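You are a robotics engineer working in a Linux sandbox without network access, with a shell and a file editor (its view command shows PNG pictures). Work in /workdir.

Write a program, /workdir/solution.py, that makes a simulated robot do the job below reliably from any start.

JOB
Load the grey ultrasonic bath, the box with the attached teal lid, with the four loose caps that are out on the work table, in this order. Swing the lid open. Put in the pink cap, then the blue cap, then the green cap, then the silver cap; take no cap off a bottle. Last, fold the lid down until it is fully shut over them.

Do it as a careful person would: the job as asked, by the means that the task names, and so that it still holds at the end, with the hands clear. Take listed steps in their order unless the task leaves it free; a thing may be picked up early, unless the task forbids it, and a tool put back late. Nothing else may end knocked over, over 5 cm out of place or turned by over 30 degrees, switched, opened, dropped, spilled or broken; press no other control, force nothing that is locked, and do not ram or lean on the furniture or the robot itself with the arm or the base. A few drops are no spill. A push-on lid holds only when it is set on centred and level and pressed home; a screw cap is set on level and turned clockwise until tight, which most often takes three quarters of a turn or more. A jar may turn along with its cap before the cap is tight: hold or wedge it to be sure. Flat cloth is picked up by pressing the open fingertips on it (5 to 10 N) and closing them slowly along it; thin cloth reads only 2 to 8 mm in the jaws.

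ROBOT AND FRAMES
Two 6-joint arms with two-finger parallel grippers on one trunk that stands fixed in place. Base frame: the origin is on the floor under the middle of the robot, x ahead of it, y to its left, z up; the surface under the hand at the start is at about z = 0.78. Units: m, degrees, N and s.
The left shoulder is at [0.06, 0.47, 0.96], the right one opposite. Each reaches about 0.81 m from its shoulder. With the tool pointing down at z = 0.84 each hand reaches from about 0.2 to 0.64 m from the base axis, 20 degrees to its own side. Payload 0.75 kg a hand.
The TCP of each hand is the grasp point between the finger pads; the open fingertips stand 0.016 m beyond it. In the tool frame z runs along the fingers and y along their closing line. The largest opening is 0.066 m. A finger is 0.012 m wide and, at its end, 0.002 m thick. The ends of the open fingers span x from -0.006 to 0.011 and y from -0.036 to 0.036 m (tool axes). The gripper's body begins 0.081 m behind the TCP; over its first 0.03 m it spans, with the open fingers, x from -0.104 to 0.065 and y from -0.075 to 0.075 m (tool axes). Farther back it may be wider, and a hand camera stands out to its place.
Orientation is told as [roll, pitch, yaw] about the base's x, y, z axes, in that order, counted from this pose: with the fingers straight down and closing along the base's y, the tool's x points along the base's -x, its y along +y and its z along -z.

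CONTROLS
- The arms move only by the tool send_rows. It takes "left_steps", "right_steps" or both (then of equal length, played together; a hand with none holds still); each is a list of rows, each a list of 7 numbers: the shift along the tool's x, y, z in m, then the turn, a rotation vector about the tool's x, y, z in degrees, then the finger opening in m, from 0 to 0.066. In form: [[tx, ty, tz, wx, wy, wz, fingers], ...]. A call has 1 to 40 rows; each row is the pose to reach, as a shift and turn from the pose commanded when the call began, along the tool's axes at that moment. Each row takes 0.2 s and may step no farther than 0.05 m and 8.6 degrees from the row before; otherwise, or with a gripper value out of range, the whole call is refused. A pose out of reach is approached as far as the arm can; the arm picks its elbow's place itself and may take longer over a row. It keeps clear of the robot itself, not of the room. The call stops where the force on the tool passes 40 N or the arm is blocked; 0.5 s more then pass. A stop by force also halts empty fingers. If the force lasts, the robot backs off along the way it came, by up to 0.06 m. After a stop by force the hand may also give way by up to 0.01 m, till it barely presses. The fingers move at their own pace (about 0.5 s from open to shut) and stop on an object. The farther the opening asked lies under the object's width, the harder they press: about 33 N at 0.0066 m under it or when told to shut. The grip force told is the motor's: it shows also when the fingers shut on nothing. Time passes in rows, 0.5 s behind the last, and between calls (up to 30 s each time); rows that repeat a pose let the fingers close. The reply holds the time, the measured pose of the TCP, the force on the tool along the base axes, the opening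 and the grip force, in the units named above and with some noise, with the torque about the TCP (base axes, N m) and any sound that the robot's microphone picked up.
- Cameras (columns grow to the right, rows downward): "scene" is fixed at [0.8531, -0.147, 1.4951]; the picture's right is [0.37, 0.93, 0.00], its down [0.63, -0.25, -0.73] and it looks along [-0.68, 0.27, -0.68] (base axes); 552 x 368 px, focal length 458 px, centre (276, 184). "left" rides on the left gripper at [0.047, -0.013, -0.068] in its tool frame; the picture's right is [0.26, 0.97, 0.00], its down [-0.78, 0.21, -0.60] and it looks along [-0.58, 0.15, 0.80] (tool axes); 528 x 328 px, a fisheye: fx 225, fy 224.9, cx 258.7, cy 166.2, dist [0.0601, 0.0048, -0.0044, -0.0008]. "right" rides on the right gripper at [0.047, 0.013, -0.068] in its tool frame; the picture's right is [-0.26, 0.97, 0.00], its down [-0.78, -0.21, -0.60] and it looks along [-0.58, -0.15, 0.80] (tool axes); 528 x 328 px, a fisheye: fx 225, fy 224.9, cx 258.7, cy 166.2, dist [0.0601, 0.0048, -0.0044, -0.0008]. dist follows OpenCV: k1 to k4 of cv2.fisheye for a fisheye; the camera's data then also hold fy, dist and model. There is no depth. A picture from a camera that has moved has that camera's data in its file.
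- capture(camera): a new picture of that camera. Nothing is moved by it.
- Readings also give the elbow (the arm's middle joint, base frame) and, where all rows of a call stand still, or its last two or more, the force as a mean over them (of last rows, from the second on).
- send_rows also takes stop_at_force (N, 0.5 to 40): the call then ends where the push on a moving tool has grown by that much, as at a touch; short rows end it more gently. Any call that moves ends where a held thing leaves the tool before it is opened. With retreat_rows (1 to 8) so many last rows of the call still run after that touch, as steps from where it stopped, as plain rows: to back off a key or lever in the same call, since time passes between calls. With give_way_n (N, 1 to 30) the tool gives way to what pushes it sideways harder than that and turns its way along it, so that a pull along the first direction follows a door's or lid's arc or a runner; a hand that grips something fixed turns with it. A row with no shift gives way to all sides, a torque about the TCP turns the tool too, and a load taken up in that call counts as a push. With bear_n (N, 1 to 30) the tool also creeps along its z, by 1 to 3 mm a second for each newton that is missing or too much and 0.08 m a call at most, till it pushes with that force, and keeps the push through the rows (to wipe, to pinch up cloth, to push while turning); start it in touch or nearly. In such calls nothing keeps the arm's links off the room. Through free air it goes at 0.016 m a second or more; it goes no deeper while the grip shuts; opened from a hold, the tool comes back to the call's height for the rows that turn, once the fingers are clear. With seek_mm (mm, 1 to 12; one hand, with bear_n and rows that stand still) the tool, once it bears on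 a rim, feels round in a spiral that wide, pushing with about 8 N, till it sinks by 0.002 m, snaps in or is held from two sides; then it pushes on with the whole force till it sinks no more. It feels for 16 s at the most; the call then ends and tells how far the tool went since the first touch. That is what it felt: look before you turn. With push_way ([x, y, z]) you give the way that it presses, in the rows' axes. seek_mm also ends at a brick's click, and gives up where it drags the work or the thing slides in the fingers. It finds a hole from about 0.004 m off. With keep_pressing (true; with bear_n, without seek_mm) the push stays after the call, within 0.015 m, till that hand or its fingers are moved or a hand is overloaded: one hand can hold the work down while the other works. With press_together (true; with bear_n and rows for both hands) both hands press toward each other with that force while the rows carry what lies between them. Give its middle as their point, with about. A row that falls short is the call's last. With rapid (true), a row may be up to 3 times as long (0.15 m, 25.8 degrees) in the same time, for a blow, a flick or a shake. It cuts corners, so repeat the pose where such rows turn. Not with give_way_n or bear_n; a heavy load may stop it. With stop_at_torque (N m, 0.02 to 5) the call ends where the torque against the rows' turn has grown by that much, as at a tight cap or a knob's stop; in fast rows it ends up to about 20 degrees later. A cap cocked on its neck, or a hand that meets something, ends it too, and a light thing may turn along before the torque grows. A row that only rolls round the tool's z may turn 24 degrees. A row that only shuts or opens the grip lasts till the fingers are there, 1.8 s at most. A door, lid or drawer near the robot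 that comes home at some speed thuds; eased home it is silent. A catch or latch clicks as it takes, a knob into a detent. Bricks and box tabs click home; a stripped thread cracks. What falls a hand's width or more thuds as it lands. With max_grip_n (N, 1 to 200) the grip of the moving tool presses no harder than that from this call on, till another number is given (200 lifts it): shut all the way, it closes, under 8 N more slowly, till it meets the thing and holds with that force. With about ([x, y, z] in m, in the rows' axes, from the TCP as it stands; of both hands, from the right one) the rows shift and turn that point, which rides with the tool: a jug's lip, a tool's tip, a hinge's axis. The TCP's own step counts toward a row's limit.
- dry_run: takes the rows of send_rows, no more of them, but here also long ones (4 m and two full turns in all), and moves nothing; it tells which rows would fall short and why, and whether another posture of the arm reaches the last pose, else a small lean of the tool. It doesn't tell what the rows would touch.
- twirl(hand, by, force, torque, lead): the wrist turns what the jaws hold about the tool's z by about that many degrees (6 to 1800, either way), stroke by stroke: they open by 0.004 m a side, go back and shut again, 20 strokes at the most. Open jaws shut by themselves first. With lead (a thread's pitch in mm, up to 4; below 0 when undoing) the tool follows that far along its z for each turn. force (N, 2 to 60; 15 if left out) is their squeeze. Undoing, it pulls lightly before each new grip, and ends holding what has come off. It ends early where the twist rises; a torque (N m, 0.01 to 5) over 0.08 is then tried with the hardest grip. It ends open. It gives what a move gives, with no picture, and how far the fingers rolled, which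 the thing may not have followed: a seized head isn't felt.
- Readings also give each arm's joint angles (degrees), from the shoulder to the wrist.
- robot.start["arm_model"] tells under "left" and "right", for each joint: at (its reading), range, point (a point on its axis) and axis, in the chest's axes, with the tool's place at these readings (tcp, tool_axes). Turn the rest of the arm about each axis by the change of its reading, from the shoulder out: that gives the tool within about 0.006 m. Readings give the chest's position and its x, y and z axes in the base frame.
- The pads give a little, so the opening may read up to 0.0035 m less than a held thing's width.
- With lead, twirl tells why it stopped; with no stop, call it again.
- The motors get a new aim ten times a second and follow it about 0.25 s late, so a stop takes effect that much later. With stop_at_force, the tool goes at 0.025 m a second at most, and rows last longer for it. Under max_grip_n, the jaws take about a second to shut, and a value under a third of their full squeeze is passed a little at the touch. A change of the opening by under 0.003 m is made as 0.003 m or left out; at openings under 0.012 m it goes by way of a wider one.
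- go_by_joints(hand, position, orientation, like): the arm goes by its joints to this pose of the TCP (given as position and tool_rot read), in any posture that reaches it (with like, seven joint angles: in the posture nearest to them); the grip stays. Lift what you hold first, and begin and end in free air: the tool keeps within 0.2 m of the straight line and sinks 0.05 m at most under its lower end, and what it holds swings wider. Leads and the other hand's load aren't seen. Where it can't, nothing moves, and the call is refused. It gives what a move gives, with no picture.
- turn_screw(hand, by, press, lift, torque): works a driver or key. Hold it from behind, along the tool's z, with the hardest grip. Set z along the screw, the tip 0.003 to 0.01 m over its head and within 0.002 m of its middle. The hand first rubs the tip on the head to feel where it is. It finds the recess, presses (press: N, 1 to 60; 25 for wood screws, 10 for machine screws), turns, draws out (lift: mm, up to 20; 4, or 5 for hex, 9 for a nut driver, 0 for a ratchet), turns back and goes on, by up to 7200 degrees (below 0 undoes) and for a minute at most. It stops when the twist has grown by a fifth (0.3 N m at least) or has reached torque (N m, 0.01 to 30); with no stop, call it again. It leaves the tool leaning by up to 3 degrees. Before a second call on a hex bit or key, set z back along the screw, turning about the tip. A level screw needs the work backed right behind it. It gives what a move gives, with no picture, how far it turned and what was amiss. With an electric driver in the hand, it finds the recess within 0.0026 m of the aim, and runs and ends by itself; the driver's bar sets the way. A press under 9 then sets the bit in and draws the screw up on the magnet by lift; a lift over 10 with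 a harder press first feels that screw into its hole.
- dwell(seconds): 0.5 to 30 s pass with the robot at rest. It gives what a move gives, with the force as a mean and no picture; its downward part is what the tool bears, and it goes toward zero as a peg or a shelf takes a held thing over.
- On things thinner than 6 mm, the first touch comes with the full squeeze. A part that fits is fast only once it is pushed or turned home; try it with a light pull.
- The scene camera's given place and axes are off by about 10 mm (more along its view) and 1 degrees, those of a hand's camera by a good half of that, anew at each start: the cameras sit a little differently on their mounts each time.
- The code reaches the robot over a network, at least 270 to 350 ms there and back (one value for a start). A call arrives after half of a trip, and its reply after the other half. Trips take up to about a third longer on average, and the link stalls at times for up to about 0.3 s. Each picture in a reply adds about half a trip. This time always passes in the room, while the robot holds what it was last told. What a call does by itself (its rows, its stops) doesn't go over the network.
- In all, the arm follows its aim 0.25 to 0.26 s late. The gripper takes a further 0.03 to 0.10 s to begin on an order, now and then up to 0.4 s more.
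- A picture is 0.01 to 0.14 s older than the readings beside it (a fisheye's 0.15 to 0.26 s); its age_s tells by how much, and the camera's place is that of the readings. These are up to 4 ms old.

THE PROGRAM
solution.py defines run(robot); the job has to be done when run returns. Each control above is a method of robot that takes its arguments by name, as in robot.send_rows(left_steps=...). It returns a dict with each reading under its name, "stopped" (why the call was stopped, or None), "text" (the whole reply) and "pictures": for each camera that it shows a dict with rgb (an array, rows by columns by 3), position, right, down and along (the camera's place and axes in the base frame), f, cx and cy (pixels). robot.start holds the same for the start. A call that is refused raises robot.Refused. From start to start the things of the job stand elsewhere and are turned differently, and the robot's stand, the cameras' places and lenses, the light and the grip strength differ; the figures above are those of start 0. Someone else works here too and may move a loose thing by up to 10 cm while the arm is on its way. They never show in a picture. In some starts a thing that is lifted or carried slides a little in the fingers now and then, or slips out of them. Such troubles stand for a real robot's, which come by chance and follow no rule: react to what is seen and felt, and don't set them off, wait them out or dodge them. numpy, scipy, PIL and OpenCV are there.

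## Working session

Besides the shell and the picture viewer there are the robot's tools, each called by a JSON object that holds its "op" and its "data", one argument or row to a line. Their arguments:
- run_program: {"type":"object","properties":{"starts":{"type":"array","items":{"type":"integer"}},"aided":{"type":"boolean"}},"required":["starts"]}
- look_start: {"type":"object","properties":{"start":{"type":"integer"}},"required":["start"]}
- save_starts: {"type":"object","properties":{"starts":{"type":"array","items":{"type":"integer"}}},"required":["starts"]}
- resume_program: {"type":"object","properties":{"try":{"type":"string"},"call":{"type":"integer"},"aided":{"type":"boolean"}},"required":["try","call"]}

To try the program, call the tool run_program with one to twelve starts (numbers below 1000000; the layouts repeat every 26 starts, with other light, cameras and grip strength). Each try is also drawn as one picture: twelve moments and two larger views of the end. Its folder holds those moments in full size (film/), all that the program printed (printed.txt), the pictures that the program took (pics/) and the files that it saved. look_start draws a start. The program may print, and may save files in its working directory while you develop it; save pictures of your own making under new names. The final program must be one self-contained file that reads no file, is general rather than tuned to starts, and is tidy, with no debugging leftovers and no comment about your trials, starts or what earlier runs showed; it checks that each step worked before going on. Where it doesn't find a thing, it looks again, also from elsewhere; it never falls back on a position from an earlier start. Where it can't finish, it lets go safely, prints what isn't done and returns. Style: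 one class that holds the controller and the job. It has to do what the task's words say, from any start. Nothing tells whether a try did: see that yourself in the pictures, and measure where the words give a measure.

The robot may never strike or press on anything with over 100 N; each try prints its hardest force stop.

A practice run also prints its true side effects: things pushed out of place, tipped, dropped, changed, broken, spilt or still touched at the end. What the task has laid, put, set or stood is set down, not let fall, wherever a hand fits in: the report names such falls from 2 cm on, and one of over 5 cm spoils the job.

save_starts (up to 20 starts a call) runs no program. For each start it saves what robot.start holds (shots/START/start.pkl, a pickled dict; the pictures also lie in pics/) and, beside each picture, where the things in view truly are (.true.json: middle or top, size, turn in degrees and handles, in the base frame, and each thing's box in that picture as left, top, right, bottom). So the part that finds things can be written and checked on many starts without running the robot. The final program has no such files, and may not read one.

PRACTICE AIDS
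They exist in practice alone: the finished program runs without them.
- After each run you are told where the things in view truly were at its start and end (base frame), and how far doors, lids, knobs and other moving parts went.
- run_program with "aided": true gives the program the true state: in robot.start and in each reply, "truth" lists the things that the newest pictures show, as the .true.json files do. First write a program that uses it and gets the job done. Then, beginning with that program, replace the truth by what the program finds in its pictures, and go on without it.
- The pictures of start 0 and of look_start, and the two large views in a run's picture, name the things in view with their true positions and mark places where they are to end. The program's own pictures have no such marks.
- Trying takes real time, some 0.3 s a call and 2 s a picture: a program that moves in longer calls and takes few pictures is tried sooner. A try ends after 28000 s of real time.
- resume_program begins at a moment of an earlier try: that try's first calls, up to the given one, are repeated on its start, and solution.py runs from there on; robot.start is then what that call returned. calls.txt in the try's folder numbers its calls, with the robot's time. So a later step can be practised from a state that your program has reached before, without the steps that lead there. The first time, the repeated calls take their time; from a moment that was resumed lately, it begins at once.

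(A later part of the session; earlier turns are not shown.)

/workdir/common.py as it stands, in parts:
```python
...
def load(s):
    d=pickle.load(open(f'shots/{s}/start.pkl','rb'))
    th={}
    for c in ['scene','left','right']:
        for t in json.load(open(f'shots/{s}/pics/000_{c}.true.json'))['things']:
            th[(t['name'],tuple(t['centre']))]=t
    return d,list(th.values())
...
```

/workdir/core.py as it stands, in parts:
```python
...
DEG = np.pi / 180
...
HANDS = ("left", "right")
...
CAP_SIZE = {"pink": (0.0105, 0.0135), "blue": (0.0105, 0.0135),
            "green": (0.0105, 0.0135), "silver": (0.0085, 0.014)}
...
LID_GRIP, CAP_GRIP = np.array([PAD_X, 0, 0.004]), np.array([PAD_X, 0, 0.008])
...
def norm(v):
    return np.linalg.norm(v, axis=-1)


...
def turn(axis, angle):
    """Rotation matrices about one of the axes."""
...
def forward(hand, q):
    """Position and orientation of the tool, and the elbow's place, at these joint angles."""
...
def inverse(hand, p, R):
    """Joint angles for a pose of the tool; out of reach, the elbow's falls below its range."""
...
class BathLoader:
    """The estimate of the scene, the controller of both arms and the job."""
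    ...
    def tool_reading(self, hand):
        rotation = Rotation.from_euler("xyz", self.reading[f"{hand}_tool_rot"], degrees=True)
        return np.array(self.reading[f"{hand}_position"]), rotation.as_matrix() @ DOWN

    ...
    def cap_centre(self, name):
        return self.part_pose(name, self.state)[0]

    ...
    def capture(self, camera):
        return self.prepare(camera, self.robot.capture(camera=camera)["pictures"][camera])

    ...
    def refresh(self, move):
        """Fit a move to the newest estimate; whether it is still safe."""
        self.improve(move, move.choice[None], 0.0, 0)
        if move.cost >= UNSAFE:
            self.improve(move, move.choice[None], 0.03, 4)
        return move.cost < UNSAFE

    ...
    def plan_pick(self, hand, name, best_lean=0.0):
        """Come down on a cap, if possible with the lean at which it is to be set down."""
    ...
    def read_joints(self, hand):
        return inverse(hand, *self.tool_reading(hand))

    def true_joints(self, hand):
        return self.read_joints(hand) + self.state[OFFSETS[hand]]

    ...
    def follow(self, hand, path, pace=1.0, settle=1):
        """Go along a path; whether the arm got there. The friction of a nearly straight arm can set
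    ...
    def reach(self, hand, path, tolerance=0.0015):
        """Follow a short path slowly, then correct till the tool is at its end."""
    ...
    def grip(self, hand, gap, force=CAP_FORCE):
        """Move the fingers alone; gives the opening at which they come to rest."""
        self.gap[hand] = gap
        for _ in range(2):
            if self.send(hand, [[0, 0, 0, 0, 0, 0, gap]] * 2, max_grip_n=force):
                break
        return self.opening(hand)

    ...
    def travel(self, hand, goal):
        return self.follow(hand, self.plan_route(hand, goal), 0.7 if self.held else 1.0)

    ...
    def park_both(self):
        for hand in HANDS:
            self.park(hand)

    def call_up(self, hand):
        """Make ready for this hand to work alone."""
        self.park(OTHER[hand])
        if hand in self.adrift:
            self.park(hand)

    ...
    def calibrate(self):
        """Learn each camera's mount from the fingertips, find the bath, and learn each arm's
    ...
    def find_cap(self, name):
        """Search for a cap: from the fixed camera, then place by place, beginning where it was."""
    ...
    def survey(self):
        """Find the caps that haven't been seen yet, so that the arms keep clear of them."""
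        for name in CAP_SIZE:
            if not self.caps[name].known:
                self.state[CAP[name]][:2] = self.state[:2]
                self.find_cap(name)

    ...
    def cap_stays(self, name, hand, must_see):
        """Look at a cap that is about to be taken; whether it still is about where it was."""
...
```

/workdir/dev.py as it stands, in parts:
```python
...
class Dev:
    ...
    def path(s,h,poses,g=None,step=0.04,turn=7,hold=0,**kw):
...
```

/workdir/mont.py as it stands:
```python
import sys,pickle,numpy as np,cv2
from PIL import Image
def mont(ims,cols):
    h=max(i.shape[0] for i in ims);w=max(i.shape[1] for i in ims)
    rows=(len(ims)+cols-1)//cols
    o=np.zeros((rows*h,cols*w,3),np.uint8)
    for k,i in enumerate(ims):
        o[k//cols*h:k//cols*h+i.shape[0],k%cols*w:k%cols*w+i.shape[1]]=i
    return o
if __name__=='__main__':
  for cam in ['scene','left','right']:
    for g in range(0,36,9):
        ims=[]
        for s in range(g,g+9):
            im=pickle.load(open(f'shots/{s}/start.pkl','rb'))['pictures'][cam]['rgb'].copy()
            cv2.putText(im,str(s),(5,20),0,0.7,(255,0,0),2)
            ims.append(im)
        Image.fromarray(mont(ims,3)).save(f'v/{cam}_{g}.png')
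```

{"op": "resume_program", "data": {
  "try": "025_start52019",
  "call": 121,
  "aided": true
}}

```text
start 52019: the program ran to its end; ended at 344 s after 1 calls; force stops 0; side effects: spare mist/cap is still touched; picture: runs/032_start52019/film.png
truly, at the start (base frame, m): bath lid middle [0.394, -0.059, 0.903], turned to -0.0 degrees (shut 0.0, open 100.0); spray cap middle [0.49, 0.1, 0.794], turned -90.0 degrees; spray cap middle [0.45, -0.2, 0.794], turned -90.0 degrees; spray cap middle [0.41, 0.1, 0.794], turned -90.0 degrees; roll-on cap middle [0.38, -0.2, 0.794], turned -90.0 degrees; bath start button middle [0.324, -0.076, 0.836], slid to -0.0 (shut 0.0, open 0.003); ultrasonic bath middle [0.399, -0.061, 0.842], turned -113.0 degrees; ultrasonic bath cord middle [0.479, -0.284, 0.793]
truly, at the end (base frame, m): bath lid middle [0.462, -0.09, 0.962], turned to 98.7 degrees (shut 0.0, open 100.0); spray cap middle [0.422, -0.05, 0.849], turned -47.0 degrees; bath top [0.397, -0.061, 0.835], turned -114.0 degrees; spray cap middle [0.397, -0.092, 0.849], turned 130.0 degrees; spray cap middle [0.401, -0.037, 0.959], turned 92.0 degrees; roll-on cap middle [0.38, -0.2, 0.794], turned -90.0 degrees; ultrasonic bath middle [0.4, -0.062, 0.842], turned -114.0 degrees; bath start button middle [0.325, -0.075, 0.836], slid to -0.0 (shut 0.0, open 0.003); ultrasonic bath cord middle [0.479, -0.285, 0.793]; taped carton middle [0.761, 0.02, 0.894], turned -90.0 degrees; chipped board middle [0.783, -0.054, 0.786], turned -90.0 degrees
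truly, parts that move: bath lid turns from 0 (shut) to 100 (open) degrees: -0 at the start, -0 to 98.7 on the way, 98.7 at the end; bath start button slides from 0 (shut) to 3 (open) mm: -0 at the start, -0 to -0 on the way, -0 at the end
right [ 0.4336 -0.077   1.0296] [-0.4848  0.4757 -0.7339]
t: 344.2
left_position: [0.2783, 0.419, 1.1023]
left_tool_rot: [-0.3, -0.1, -0.2]
left_contact_force: [2.9, -1.2, 1.8]
left_mean force: [3.56, -0.88, 0.55]
left_wrist_torque: [-0.04, -0.03, 0.01]
left_finger_gap: 0.0655
left_gripper_force: 0.1
left_joint angles: [12.9, -25.0, 0.0, 106.4, 0.3, 98.5, 12.7]
left_elbow: [-0.011, 0.486, 1.2569]
right_position: [0.3937, -0.0382, 0.9676]
right_tool_rot: [-6.0, -4.6, 155.7]
right_contact_force: [-14.5, -16.0, -4.7]
right_mean force: [-15.12, -17.19, -5.49]
right_wrist_torque: [0.18, -0.28, -0.11]
right_finger_gap: 0.0185
right_gripper_force: 12.9
right_joint angles: [50.1, 37.5, 0.0, 51.8, 6.0, 86.2, -105.6]
right_elbow: [0.207, -0.2938, 1.1619]
chest position: [0.0, -0.0002, 0.9601]
chest axes: [[1.0, 0.0, 0.0], [0.0, 1.0, 0.0], [0.0, 0.0, 1.0]]
[{'name': 'spray cap', 'centre': [0.422, -0.05, 0.849], 'size': [0.021, 0.021, 0.027], 'yaw': -47.0, 'tilt': 0, 'foot_top_z': [0.835, 0.862]}, {'name': 'spray cap', 'centre': [0.397, -0.092, 0.849], 'size': [0.021, 0.021, 0.027], 'yaw': 130.0, 'tilt': 0, 'foot_top_z': [0.835, 0.862]}, {'name': 'spray cap', 'centre': [0.401, -0.037, 0.959], 'size': [0.021, 0.021, 0.027], 'yaw': 92.0, 'tilt': 6, 'foot_top_z': [0.944, 0.974]}, {'name': 'roll-on cap', 'centre': [0.38, -0.2, 0.794], 'size': [0.017, 0.017, 0.028], 'yaw': -90.0, 'tilt': 0, 'foot_top_z': [0.78, 0.808]}]
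```

{"op": "resume_program", "data": {
  "try": "025_start52019",
  "call": 128,
  "aided": true
}}

```text
start 52019: the program ran to its end; ended at 358 s after 1 calls; force stops 0; side effects: none; picture: runs/033_start52019/film.png
truly, at the start (base frame, m): bath lid middle [0.394, -0.059, 0.903], turned to -0.0 degrees (shut 0.0, open 100.0); spray cap middle [0.49, 0.1, 0.794], turned -90.0 degrees; spray cap middle [0.45, -0.2, 0.794], turned -90.0 degrees; spray cap middle [0.41, 0.1, 0.794], turned -90.0 degrees; roll-on cap middle [0.38, -0.2, 0.794], turned -90.0 degrees; bath start button middle [0.324, -0.076, 0.836], slid to -0.0 (shut 0.0, open 0.003); ultrasonic bath middle [0.399, -0.061, 0.842], turned -113.0 degrees; ultrasonic bath cord middle [0.479, -0.284, 0.793]
truly, at the end (base frame, m): bath lid middle [0.462, -0.09, 0.962], turned to 98.7 degrees (shut 0.0, open 100.0); spray cap middle [0.422, -0.05, 0.849], turned -47.0 degrees; bath top [0.397, -0.061, 0.835], turned -114.0 degrees; spray cap middle [0.397, -0.092, 0.849], turned 130.0 degrees; spray cap middle [0.404, -0.026, 0.849], turned 89.0 degrees; roll-on cap middle [0.38, -0.2, 0.794], turned -90.0 degrees; ultrasonic bath middle [0.4, -0.062, 0.842], turned -114.0 degrees; bath start button middle [0.325, -0.075, 0.836], slid to -0.0 (shut 0.0, open 0.003); ultrasonic bath cord middle [0.479, -0.285, 0.793]; taped carton middle [0.761, 0.02, 0.894], turned -90.0 degrees; chipped board middle [0.783, -0.054, 0.786], turned -90.0 degrees
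truly, parts that move: bath lid turns from 0 (shut) to 100 (open) degrees: -0 at the start, -0 to 98.7 on the way, 98.7 at the end; bath start button slides from 0 (shut) to 3 (open) mm: -0 at the start, -0 to -0 on the way, -0 at the end
right [ 0.4342 -0.0798  1.0339] [-0.4815  0.4729 -0.7379]
t: 358.0
left_position: [0.278, 0.4194, 1.1027]
left_tool_rot: [-0.3, -0.1, -0.2]
left_contact_force: [3.4, -1.1, 0.2]
left_mean force: [2.3, -0.25, 0.05]
left_wrist_torque: [-0.02, -0.04, 0.06]
left_finger_gap: 0.0655
left_gripper_force: 0.2
left_joint angles: [12.9, -25.1, 0.0, 106.4, 0.2, 98.6, 12.7]
left_elbow: [-0.0109, 0.486, 1.2569]
right_position: [0.3945, -0.041, 0.9721]
right_tool_rot: [-6.2, -4.2, 156.0]
right_contact_force: [3.0, 4.5, -4.8]
right_mean force: [2.6, 3.61, -5.6]
right_wrist_torque: [-0.07, -0.07, -0.06]
right_finger_gap: 0.066
right_gripper_force: 0.1
right_joint angles: [50.0, 36.7, 0.0, 52.3, 5.7, 86.2, -106.0]
right_elbow: [0.2059, -0.2959, 1.1649]
chest position: [0.0, -0.0002, 0.9601]
chest axes: [[1.0, 0.0, 0.0], [0.0, 1.0, 0.0], [0.0, 0.0, 1.0]]
[{'name': 'spray cap', 'centre': [0.422, -0.05, 0.849], 'size': [0.021, 0.021, 0.027], 'yaw': -47.0, 'tilt': 0, 'foot_top_z': [0.835, 0.862]}, {'name': 'spray cap', 'centre': [0.397, -0.092, 0.849], 'size': [0.021, 0.021, 0.027], 'yaw': 130.0, 'tilt': 0, 'foot_top_z': [0.835, 0.862]}, {'name': 'spray cap', 'centre': [0.404, -0.026, 0.849], 'size': [0.021, 0.021, 0.027], 'yaw': 89.0, 'tilt': 0, 'foot_top_z': [0.835, 0.862]}, {'name': 'roll-on cap', 'centre': [0.38, -0.2, 0.794], 'size': [0.017, 0.017, 0.028], 'yaw': -90.0, 'tilt': 0, 'foot_top_z': [0.78, 0.808]}]
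```

```bash
cd /workdir && python3 - <<'E'
import cv2,numpy as np
from mont import mont
ims=[]
for f,c in (("025_start52019/pics/151_right",(245,110)),("032_start52019/first_right",(245,110)),("025_start52019/pics/158_right",(260,70)),("033_start52019/first_right",(260,70))):
    im=cv2.imread(f'runs/{f}.png');im=np.pad(im,((90,90),(90,90),(0,0)))[c[1]:c[1]+180,c[0]:c[0]+180]
    im=cv2.resize(im,None,fx=4,fy=4,interpolation=cv2.INTER_CUBIC);cv2.putText(im,f,(5,20),0,.7,(0,0,255),2);ims.append(im)
cv2.imwrite('v/a.png',mont(ims,2))
E
```

```text
(no output)
```

View /workdir/v/a.png

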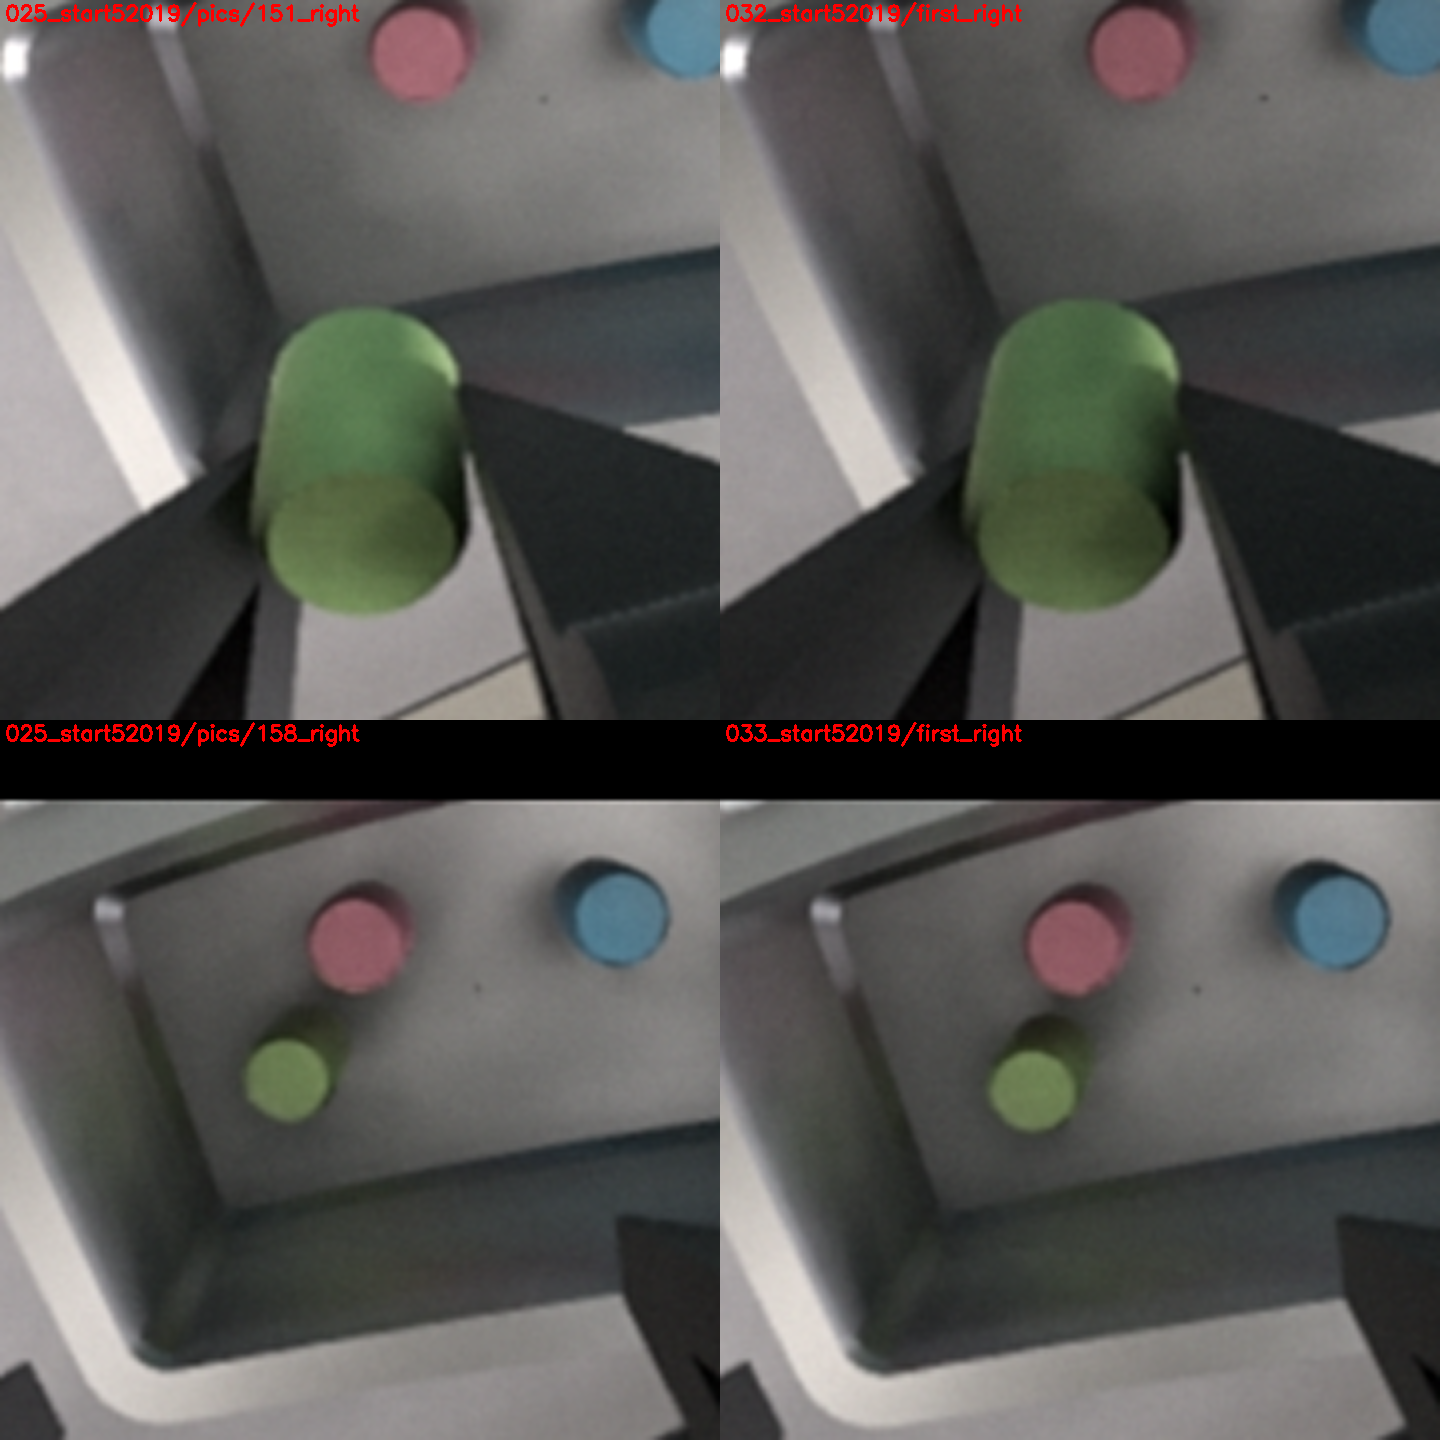

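```bash
cd /workdir && python3 - <<'E'
import glob,pickle,collections,numpy as np
rows=[]
for f in sorted(glob.glob('runs/0[12]*/replies.pkl')):
    try: R=pickle.load(open(f,'rb'))
    except Exception as e: continue
    R=[r for r in R if r[1]=='send_rows']
    for i,(n,name,k,r) in enumerate(R[:-1]):
        if 'max_grip_n' in k and i:
            key=next(iter(k));h=key[:-6];g=k[key][0][6]
            before=R[i-1][3][h+'_finger_gap']
            if g in(0.028,0.024) and 0.012<before<0.0225 and abs(R[i-1][3][h+'_gripper_force'])>5:
                rows.append((f,n,h,g,before,r[h+'_finger_gap'],r[h+'_gripper_force'],r['t']-R[i-1][3]['t'],R[i+1][3][h+'_finger_gap'],R[i+1][3][h+'_gripper_force']))
print(len(rows))
A=np.array([r[3:] for r in rows])
for g in(0.028,0.024):
    B=A[A[:,0]==g];print(g,len(B));print(np.percentile(B[:,1:],[0,5,50,95,100],axis=0).round(4))
for r in sorted(rows,key=lambda r:r[5]-r[3])[:12]: print(r)
E
```

```text
453
0.028 334
[[0.0179 0.0267 0.     1.2    0.0274 0.    ]
 [0.0181 0.0275 0.     1.2    0.0275 0.    ]
 [0.0185 0.0282 0.1    1.5    0.0282 0.1   ]
 [0.0196 0.0285 0.2    2.3    0.0285 0.2   ]
 [0.0198 0.0288 0.4    3.     0.0288 0.2   ]]
0.024 119
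[[0.0146 0.0229 0.     1.2    0.0235 0.    ]
 [0.0149 0.0235 0.     1.2    0.0236 0.    ]
 [0.0156 0.0239 0.     1.5    0.0239 0.    ]
 [0.016  0.0245 0.2    2.4    0.0245 0.11  ]
 [0.0161 0.0248 0.4    2.7    0.0248 0.2   ]]
('runs/015_start10/replies.pkl', 136, 'left', 0.028, 0.0195, 0.0267, 0.0, 3.0, 0.0276, 0.1)
('runs/018_start36/replies.pkl', 224, 'right', 0.024, 0.0155, 0.0229, 0.0, 1.3999999999999773, 0.0237, 0.0)
('runs/014_start24/replies.pkl', 121, 'left', 0.028, 0.0196, 0.0274, 0.0, 1.3999999999999773, 0.0274, 0.0)
('runs/015_start5/replies.pkl', 70, 'left', 0.028, 0.0196, 0.0274, 0.0, 1.4000000000000057, 0.0274, 0.0)
('runs/017_start34/replies.pkl', 67, 'left', 0.028, 0.0195, 0.0274, 0.0, 1.5, 0.0274, 0.1)
('runs/018_start36/replies.pkl', 124, 'left', 0.028, 0.0196, 0.0274, 0.0, 2.2000000000000455, 0.0274, 0.0)
('runs/014_start2/replies.pkl', 72, 'left', 0.028, 0.0195, 0.0275, 0.2, 1.4000000000000057, 0.0275, 0.0)
('runs/014_start2/replies.pkl', 163, 'right', 0.024, 0.0155, 0.0235, 0.2, 1.400000000000034, 0.0235, 0.0)
('runs/016_start18/replies.pkl', 107, 'left', 0.028, 0.0195, 0.0275, 0.0, 1.400000000000034, 0.0275, 0.1)
('runs/016_start18/replies.pkl', 128, 'right', 0.024, 0.0155, 0.0235, 0.1, 1.5, 0.0235, 0.1)
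('runs/016_start5033/replies.pkl', 62, 'left', 0.028, 0.0194, 0.0275, 0.0, 1.8000000000000114, 0.0275, 0.0)
('runs/016_start77777/replies.pkl', 89, 'right', 0.028, 0.0197, 0.0275, 0.0, 1.5, 0.0275, 0.1)
```

```bash
cd /workdir && cat > stick.py <<'E'
import sys;sys.path.insert(0,'/workdir')
import time,pickle
from core import *
def cycle_test(robot,hand,near,forces,n,seed=0):
    B=BathLoader(robot);B.reading=robot.dwell(seconds=0.5)
    B.command[hand]=B.read_joints(hand);B.gap[hand]=0.039
    rng=np.random.default_rng(seed)
    last=[np.array(near)]
    def cap():
        c=[t for t in B.reading['truth'] if 'cap' in t['name']]
        t=min(c,key=lambda t:norm(np.array(t['centre'])-last[0]));last[0]=np.array(t['centre']);return last[0].copy(),t['tilt'],t['yaw']
    p0,R0=B.tool_reading(hand);c0=cap()[0]
    print('start',p0,c0,B.reading[hand+'_tool_rot'])
    def go(p,R,fine=False):
        q=inverse(hand,p,R)[None]
        return B.reach(hand,q,0.0015) if fine else B.follow(hand,q,0.5,settle=2)
    go(p0+[0,0,0.02],R0);go(p0,R0,True)
    out=[]
    for i in range(n):
        F=forces[i%len(forces)]
        c,tilt,yaw=cap()
        if tilt>20: print('toppled',i);break
        d=np.array([rng.uniform(-.003,.003),rng.uniform(-.002,.002),rng.uniform(-.003,.002)])
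        R=turn(Z,rng.uniform(-15,15)*DEG)@R0@turn(X,rng.uniform(-3,3)*DEG)@turn(Y,rng.uniform(-8,8)*DEG)
        p=p0+(c-c0)*[1,1,0]+R0@CAP_GRIP-R@CAP_GRIP+R@d
        go(p+[0,0,0.025],R);go(p,R)
        w=B.grip(hand,0.0,F)
        pp=B.tool_reading(hand)[0]
        go(pp+[0,0,0.02],R);up=cap()
        back=pp+(c0-c)*[1,1,0]+[0,0,rng.uniform(-.0015,.002)]
        go(back,R)
        a=cap()
        B.grip(hand,0.028,F);b=cap()
        go(back+[0,0,0.025],R);e=cap()
        B.gap[hand]=0.039
        stuck=e[0][2]-c0[2]>0.003
        line=f"{i} F{F} w{w:.4f} d{(d*1000).round(1)} held z{up[0][2]:.3f} tilt{up[1]} yaw{up[2]} | low z{a[0][2]:.3f} t{a[1]} | rel {((b[0]-a[0])*1000).round()} t{b[1]} | up {((e[0]-a[0])*1000).round()} t{e[1]} {'STUCK' if stuck else ''}"
        print(line);open('log.txt','a').write(line+'\n')
        if stuck:
            im=robot.capture(camera=hand)['pictures'][hand]['rgb'];cv2.imwrite(f'stuck_{i}.png',im[...,::-1])
            go(back,R);B.grip(hand,0.05,F);go(back+[0,0,0.025],R);print('   after wide',cap());B.gap[hand]=0.039
E
cat > solution.py <<'E'
import sys;sys.path.insert(0,'/workdir')
from stick import *
def run(robot):
    cycle_test(robot,'right',[0.29,0.029,0.794],[14,40],60)
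E
```

```text
(no output)
```

{"op": "resume_program", "data": {
  "try": "025_start52019",
  "call": 116,
  "aided": true
}}

```text
start 52019: the program ran to its end; ended at 1119 s after 424 calls; force stops 0; side effects: none; picture: runs/034_start52019/film.png
truly, at the start (base frame, m): bath lid middle [0.394, -0.059, 0.903], turned to -0.0 degrees (shut 0.0, open 100.0); spray cap middle [0.49, 0.1, 0.794], turned -90.0 degrees; spray cap middle [0.45, -0.2, 0.794], turned -90.0 degrees; spray cap middle [0.41, 0.1, 0.794], turned -90.0 degrees; roll-on cap middle [0.38, -0.2, 0.794], turned -90.0 degrees; bath start button middle [0.324, -0.076, 0.836], slid to -0.0 (shut 0.0, open 0.003); ultrasonic bath middle [0.399, -0.061, 0.842], turned -113.0 degrees; ultrasonic bath cord middle [0.479, -0.284, 0.793]
truly, at the end (base frame, m): bath lid middle [0.463, -0.09, 0.961], turned to 99.8 degrees (shut 0.0, open 100.0); spray cap middle [0.287, 0.029, 0.794], turned 54.0 degrees; roll-on cap middle [0.38, -0.2, 0.794], turned -90.0 degrees; bath start button middle [0.325, -0.075, 0.836], slid to -0.0 (shut 0.0, open 0.003); ultrasonic bath middle [0.4, -0.062, 0.842], turned -114.0 degrees; ultrasonic bath cord middle [0.479, -0.285, 0.793]
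truly, parts that move: bath lid turns from 0 (shut) to 100 (open) degrees: -0 at the start, -0 to 99.8 on the way, 99.8 at the end; bath start button slides from 0 (shut) to 3 (open) mm: -0 at the start, -0 to -0 on the way, -0 at the end
179 d[1.2 1.3 1.9] held z0.812 tilt1 yaw67.0 | low z0.796 t0 | rel [ 0.  0. -2.] t0 | up [ 0.  0. -2.] t0 
40 F14 w0.0190 d[0.  1.  1.6] held z0.813 tilt0 yaw65.0 | low z0.794 t1 | rel [0. 0. 0.] t0 | up [0. 0. 0.] t0 
41 F40 w0.0187 d[ 1.6  0.3 -2.5] held z0.810 tilt1 yaw64.0 | low z0.795 t1 | rel [-1.  0. -1.] t0 | up [-1.  0. -1.] t0 
42 F14 w0.0182 d[-0.5  0.3 -2.4] held z0.812 tilt1 yaw68.0 | low z0.798 t0 | rel [ 0.  1. -4.] t0 | up [ 0.  1. -4.] t0 
43 F40 w0.0182 d[ 0.5 -1.8  0.6] held z0.813 tilt2 yaw61.0 | low z0.795 t1 | rel [ 0.  0. -1.] t0 | up [ 0.  0. -1.] t0 
44 F14 w0.0185 d[ 3.  -0.6 -2.1] held z0.811 tilt2 yaw55.0 | low z0.797 t2 | rel [ 1.  1. -3.] t0 | up [ 1.  1. -3.] t0 
45 F40 w0.0177 d[-2.2  0.9 -1.6] held z0.814 tilt2 yaw44.0 | low z0.794 t2 | rel [1. 1. 0.] t0 | up [1. 1. 0.] t0 
46 F14 w0.0190 d[ 2.4 -1.7  0.5] held z0.812 tilt2 yaw44.0 | low z0.794 t1 | rel [-1.  0.  0.] t0 | up [-1.  0.  0.] t0 
47 F40 w0.0187 d[-1.   1.8 -2. ] held z0.812 tilt2 yaw48.0 | low z0.797 t2 | rel [-1.  0. -3.] t0 | up [-1.  0. -3.] t0 
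48 F14 w0.0182 d[ 1.7  0.2 -1.9] held z0.812 tilt3 yaw59.0 | low z0.794 t3 | rel [ 0. -1.  0.] t0 | up [ 0. -1.  0.] t0 
49 F40 w0.0185 d[ 0.9  0.4 -2.6] held z0.812 tilt1 yaw57.0 | low z0.798 t1 | rel [ 0.  0. -4.] t0 | up [ 0.  0. -4.] t0 
50 F14 w0.0185 d[ 2.5 -1.4 -0.1] held z0.812 tilt3 yaw64.0 | low z0.797 t2 | rel [ 0.  0. -3.] t0 | up [ 0.  0. -3.] t0 
51 F40 w0.0179 d[ 2.4 -0.6 -1.8] held z0.812 tilt1 yaw64.0 | low z0.794 t0 | rel [ 0. -1.  0.] t0 | up [ 0. -1.  0.] t0 
52 F14 w0.0190 d[-2.6 -1.9 -0.1] held z0.813 tilt3 yaw63.0 | low z0.795 t3 | rel [ 1.  0. -1.] t0 | up [ 1.  0. -1.] t0 
53 F40 w0.0179 d[-0.6 -1.1  0.7] held z0.813 tilt1 yaw61.0 | low z0.794 t1 | rel [0. 0. 0.] t0 | up [0. 0. 0.] t0 
54 F14 w0.0190 d[ 0.1 -0.3 -2.8] held z0.812 tilt1 yaw57.0 | low z0.797 t1 | rel [ 0.  0. -3.] t0 | up [ 0.  0. -3.] t0 
55 F40 w0.0185 d[ 1.9 -0.4 -0.7] held z0.812 tilt1 yaw60.0 | low z0.795 t1 | rel [ 0.  0. -1.] t0 | up [ 0.  0. -1.] t0 
56 F14 w0.0185 d[1.1 1.7 1.1] held z0.813 tilt2 yaw45.0 | low z0.797 t2 | rel [ 0.  0. -3.] t0 | up [ 0.  0. -3.] t0 
57 F40 w0.0179 d[-0.6 -1.2  1.7] held z0.811 tilt2 yaw45.0 | low z0.798 t2 | rel [-1. -1. -4.] t0 | up [-1. -1. -4.] t0 
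58 F14 w0.0182 d[-1.4  1.3 -2.1] held z0.813 tilt5 yaw51.0 | low z0.795 t4 | rel [ 0.  1. -1.] t0 | up [ 0.  1. -1.] t0 
59 F40 w0.0190 d[0.4 1.9 1.2] held z0.817 tilt3 yaw53.0 | low z0.797 t3 | rel [ 0.  1. -3.] t0 | up [ 0.  1. -3.] t0
```

```bash
cd /workdir; grep -c STUCK runs/034_start52019/log.txt; head -40 runs/034_start52019/log.txt; grep -n "CAP_FORCE\|LID_FORCE" old/core_v*.py | grep = | head -12
```

```text
0
0 F14 w0.0195 d[ 0.8 -0.9 -2.8] held z0.814 tilt1 yaw65.0 | low z0.796 t1 | rel [ 0.  0. -2.] t0 | up [ 0.  0. -2.] t0 
1 F40 w0.0182 d[1.4 0.2 1.7] held z0.812 tilt2 yaw67.0 | low z0.794 t1 | rel [0. 0. 0.] t0 | up [0. 0. 0.] t0 
2 F14 w0.0185 d[ 1.4 -1.3  1.3] held z0.812 tilt1 yaw61.0 | low z0.794 t1 | rel [0. 0. 0.] t0 | up [0. 0. 0.] t0 
3 F40 w0.0179 d[-2.3  0.7  0.2] held z0.814 tilt1 yaw61.0 | low z0.801 t0 | rel [ 0.  0. -7.] t0 | up [ 0.  0. -7.] t0 
4 F14 w0.0185 d[1.1 0.6 0.4] held z0.816 tilt4 yaw55.0 | low z0.794 t4 | rel [-1. -1.  0.] t0 | up [-1. -1.  0.] t0 
5 F40 w0.0195 d[-1.1 -0.1  1.4] held z0.814 tilt0 yaw56.0 | low z0.800 t3 | rel [ 1.  2. -6.] t0 | up [-1. -1. -6.] t0 
6 F14 w0.0195 d[ 0.6 -0.6 -1. ] held z0.812 tilt1 yaw55.0 | low z0.794 t1 | rel [0. 0. 0.] t0 | up [0. 0. 0.] t0 
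7 F40 w0.0190 d[ 2.   1.1 -1.8] held z0.811 tilt2 yaw56.0 | low z0.794 t1 | rel [-1.  0.  0.] t0 | up [-1.  0.  0.] t0 
8 F14 w0.0192 d[-0.3  1.2 -1.8] held z0.813 tilt2 yaw55.0 | low z0.795 t2 | rel [-1.  0. -1.] t0 | up [-1.  0. -1.] t0 
9 F40 w0.0179 d[ 0.5 -0.8  0.4] held z0.813 tilt4 yaw51.0 | low z0.795 t4 | rel [ 2.  0. -1.] t0 | up [ 2.  0. -1.] t0 
10 F14 w0.0198 d[ 0.8  1.7 -0.8] held z0.812 tilt3 yaw52.0 | low z0.797 t1 | rel [-1. -1. -3.] t0 | up [-1. -1. -3.] t0 
11 F40 w0.0190 d[ 3.   1.8 -0.7] held z0.815 tilt1 yaw53.0 | low z0.794 t1 | rel [1. 0. 0.] t0 | up [1. 0. 0.] t0 
12 F14 w0.0195 d[-0.5  0.9  0.6] held z0.812 tilt4 yaw54.0 | low z0.795 t3 | rel [-1. -1. -1.] t0 | up [-1. -1. -1.] t0 
13 F40 w0.0192 d[ 2.8 -1.9  1.3] held z0.812 tilt1 yaw55.0 | low z0.796 t2 | rel [ 0.  0. -2.] t0 | up [ 0.  0. -2.] t0 
14 F14 w0.0185 d[ 2.3  1.3 -0.6] held z0.812 tilt1 yaw52.0 | low z0.795 t1 | rel [ 0.  0. -1.] t0 | up [ 0.  0. -1.] t0 
15 F40 w0.0185 d[ 0.2 -0.2  1.7] held z0.812 tilt1 yaw50.0 | low z0.794 t1 | rel [1. 0. 0.] t0 | up [1. 0. 0.] t0 
16 F14 w0.0185 d[ 1.3 -1.9  0.8] held z0.814 tilt1 yaw60.0 | low z0.797 t1 | rel [ 0.  1. -3.] t0 | up [ 0.  1. -3.] t0 
17 F40 w0.0179 d[-2.6 -0.6 -0.8] held z0.812 tilt2 yaw60.0 | low z0.794 t1 | rel [0. 0. 0.] t0 | up [0. 0. 0.] t0 
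18 F14 w0.0190 d[ 2.3 -1.1 -2.4] held z0.813 tilt1 yaw59.0 | low z0.794 t0 | rel [1. 0. 0.] t0 | up [1. 0. 0.] t0 
19 F40 w0.0182 d[ 0.4 -0.8 -0.9] held z0.814 tilt1 yaw62.0 | low z0.794 t1 | rel [0. 0. 0.] t0 | up [0. 0. 0.] t0 
20 F14 w0.0195 d[0.3 0.4 1.2] held z0.812 tilt1 yaw61.0 | low z0.794 t0 | rel [0. 0. 0.] t0 | up [0. 0. 0.] t0 
21 F40 w0.0192 d[ 1.9 -0.3  1.1] held z0.812 tilt1 yaw62.0 | low z0.795 t0 | rel [ 0.  0. -1.] t0 | up [ 0.  0. -1.] t0 
22 F14 w0.0190 d[-1.4  0.8  1.7] held z0.814 tilt2 yaw56.0 | low z0.795 t2 | rel [ 0.  0. -1.] t0 | up [ 0.  0. -1.] t0 
23 F40 w0.0182 d[-0.4 -0.   1.9] held z0.815 tilt4 yaw68.0 | low z0.798 t4 | rel [-1. -1. -4.] t0 | up [-1. -1. -4.] t0 
24 F14 w0.0185 d[ 2.3  0.  -1.3] held z0.816 tilt2 yaw72.0 | low z0.797 t2 | rel [-1.  0. -3.] t0 | up [-1.  0. -3.] t0 
25 F40 w0.0182 d[1.9 0.7 1.8] held z0.812 tilt2 yaw70.0 | low z0.796 t2 | rel [ 0.  0. -2.] t0 | up [ 0.  0. -2.] t0 
26 F14 w0.0198 d[-2.2  0.7  0.6] held z0.814 tilt0 yaw71.0 | low z0.798 t1 | rel [ 0.  0. -4.] t0 | up [ 0.  0. -4.] t0 
27 F40 w0.0190 d[ 0.5 -1.2 -0.4] held z0.813 tilt1 yaw69.0 | low z0.795 t1 | rel [-1. -1. -1.] t0 | up [-1. -1. -1.] t0 
28 F14 w0.0185 d[-3.   1.1  1.9] held z0.813 tilt2 yaw69.0 | low z0.797 t2 | rel [ 0. -1. -3.] t0 | up [ 0. -1. -3.] t0 
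29 F40 w0.0179 d[-1.8  0.3  0. ] held z0.813 tilt1 yaw70.0 | low z0.796 t2 | rel [ 0.  0. -2.] t0 | up [ 0.  0. -2.] t0 
30 F14 w0.0182 d[-1.9 -0.4 -2.7] held z0.815 tilt2 yaw63.0 | low z0.799 t2 | rel [ 0.  2. -5.] t0 | up [ 0.  2. -5.] t0 
31 F40 w0.0179 d[-0.2  1.7  0.8] held z0.814 tilt4 yaw68.0 | low z0.794 t5 | rel [-1.  0.  0.] t0 | up [-1.  0.  0.] t0 
32 F14 w0.0195 d[ 2.2  0.5 -0.5] held z0.813 tilt1 yaw69.0 | low z0.796 t0 | rel [ 0.  0. -2.] t0 | up [ 0.  0. -2.] t0 
33 F40 w0.0195 d[-0.2  0.   0.9] held z0.814 tilt2 yaw69.0 | low z0.795 t3 | rel [ 1.  0. -1.] t0 | up [ 1.  0. -1.] t0 
34 F14 w0.0182 d[-0.1  2.  -2.1] held z0.812 tilt1 yaw71.0 | low z0.796 t1 | rel [ 0.  0. -2.] t0 | up [ 0.  0. -2.] t0 
35 F40 w0.0192 d[0.6 0.6 1.6] held z0.813 tilt3 yaw71.0 | low z0.796 t4 | rel [ 1.  0. -2.] t0 | up [ 1.  0. -2.] t0 
36 F14 w0.0195 d[ 3.   1.1 -0.6] held z0.814 tilt1 yaw70.0 | low z0.795 t1 | rel [ 0.  2. -1.] t0 | up [ 0.  2. -1.] t0 
37 F40 w0.0182 d[ 1.7  1.2 -1.4] held z0.812 tilt1 yaw66.0 | low z0.794 t0 | rel [0. 0. 0.] t0 | up [0. 0. 0.] t0 
38 F14 w0.0195 d[ 0.2 -1.5 -1. ] held z0.811 tilt0 yaw66.0 | low z0.794 t1 | rel [0. 0. 0.] t0 | up [0. 0. 0.] t0 
39 F40 w0.0179 d[1.2 1.3 1.9] held z0.812 tilt1 yaw67.0 | low z0.796 t0 | rel [ 0.  0. -2.] t0 | up [ 0.  0. -2.] t0 
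old/core_v1.py:61:LID_GAP, LID_FORCE, CAP_FORCE = 0.024, 8, 14
old/core_v1.py:984:    def grip(self, hand, gap, force=CAP_FORCE):
old/core_v1.py:1104:            width = self.grip(hand, 0.0, LID_FORCE)
old/core_v2.py:65:LID_GAP, LID_FORCE, CAP_FORCE = 0.024, 8, 14
old/core_v2.py:1052:    def grip(self, hand, gap, force=CAP_FORCE):
old/core_v2.py:1157:            width = self.grip(hand, 0.0, LID_FORCE)
old/core_v3.py:67:LID_GAP, LID_FORCE, CAP_FORCE = 0.024, 8, 14
old/core_v3.py:1096:    def grip(self, hand, gap, force=CAP_FORCE):
old/core_v3.py:1207:            width = self.grip(hand, 0.0, LID_FORCE)
old/core_v4.py:67:LID_GAP, LID_FORCE, CAP_FORCE = 0.024, 8, 14
old/core_v4.py:1100:    def grip(self, hand, gap, force=CAP_FORCE):
old/core_v4.py:1217:            width = self.grip(hand, 0.0, LID_FORCE)
```

```bash
cd /workdir && cat > stick.py <<'E'
import sys;sys.path.insert(0,'/workdir')
import time,pickle
from core import *
def log(line): open('log.txt','a').write(line+'\n')
def cycles(B,robot,name,forces,n,rng):
    B.park_both()
    move=min((B.plan_pick(h,name,rng.uniform(-20,20)*DEG) for h in HANDS),key=lambda m:m.cost);hand=move.hand
    if move.cost>12: log(f'{name} skipped {move.cost}');return 0
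    B.call_up(hand);B.gap[hand]=move.gap
    B.travel(hand,move.path[0]);B.cap_stays(name,hand,True);B.refresh(move);B.reach(hand,move.path[:-1],.003);B.cap_stays(name,hand,False);B.refresh(move);B.reach(hand,move.path[-1:])
    last=[B.cap_centre(name)]
    def cap():
        c=[t for t in B.reading['truth'] if 'cap' in t['name']]
        t=min(c,key=lambda t:norm(np.array(t['centre'])-last[0]));last[0]=np.array(t['centre']);return last[0].copy(),t['tilt'],t['yaw']
    p0,R0,_=forward(hand,move.path[-1]);c0=cap()[0];g0=p0+R0@CAP_GRIP
    log(f'# {name} {hand} {move.choice.round(2)} {c0}')
    def go(*poses,settle=1):
        return B.follow(hand,np.array([inverse(hand,g-R@CAP_GRIP,R) for g,R in poses]),0.6,settle=settle)
    rel=2*CAP_SIZE[name][0]+0.007;U=np.array([0,0,1.])
    go((g0+.02*U,R0))
    for i in range(n):
        F=forces[i%len(forces)]
        c,tilt,yaw=cap()
        if tilt>20 or norm(c-c0)>0.012: log(f'toppled {i} {c} {tilt}');break
        d=np.array([rng.uniform(-.003,.003),rng.uniform(-.001,.001),rng.uniform(-.002,.002)])
        R=turn(Z,rng.uniform(-12,12)*DEG)@R0@turn(X,rng.uniform(-3,3)*DEG)@turn(Y,rng.uniform(-6,6)*DEG)
        g=g0+(c-c0)*[1,1,0]+R@d
        B.gap[hand]=move.gap
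        go((g+.02*U,R),(g,R),settle=2)
        w=B.grip(hand,0.0,F)
        p,R,_=forward(hand,B.true_joints(hand));g=p+R@CAP_GRIP
        R2=R@turn(X,rng.uniform(-7,7)*DEG)@turn(Y,rng.uniform(-5,5)*DEG)
        g2=g+(c0-c)*[1,1,0]+U*rng.uniform(-.001,.003)
        go((g+.02*U,R),(g2+.02*U,R2),(g2,R2),settle=2)
        a=cap()
        B.grip(hand,rel,F);b=cap()
        go((g2+.025*U,R2));e=cap()
        stuck=e[0][2]-c0[2]>0.003
        log(f"{i} {name} F{F} w{w:.4f} d{(d*1000).round(1)} low z{a[0][2]:.3f} t{a[1]} yaw{a[2]} | rel {((b[0]-a[0])*1000).round()} t{b[1]} | up {((e[0]-a[0])*1000).round()} t{e[1]} {'STUCK' if stuck else ''}")
        if stuck:
            im=robot.capture(camera=hand)['pictures'][hand]['rgb'];cv2.imwrite(f'stuck_{name}_{i}.png',im[...,::-1])
            for gap in (rel+.004,rel+.01,rel+.02):
                B.grip(hand,gap,F);log(f'   gap {gap:.3f}: {cap()}')
    B.gap[hand]=move.gap;go((g0+.06*U,R0))
    return i+1
def test(robot,forces,total):
    B=BathLoader(robot);B.calibrate();B.survey()
    rng=np.random.default_rng(int(robot.start['left_position'][0]*1e4))
    for name in 2*('green','pink','blue'):
        if total<=0: break
        if not B.caps[name].lying: total-=cycles(B,robot,name,forces,min(total,40),rng)
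        B.caps[name].known=False;B.park_both();B.find_cap(name)
E
cat > solution.py <<'E'
import sys;sys.path.insert(0,'/workdir')
from stick import *
def run(robot):
    test(robot,[14,14,40],120)
E
```

```text
(no output)
```

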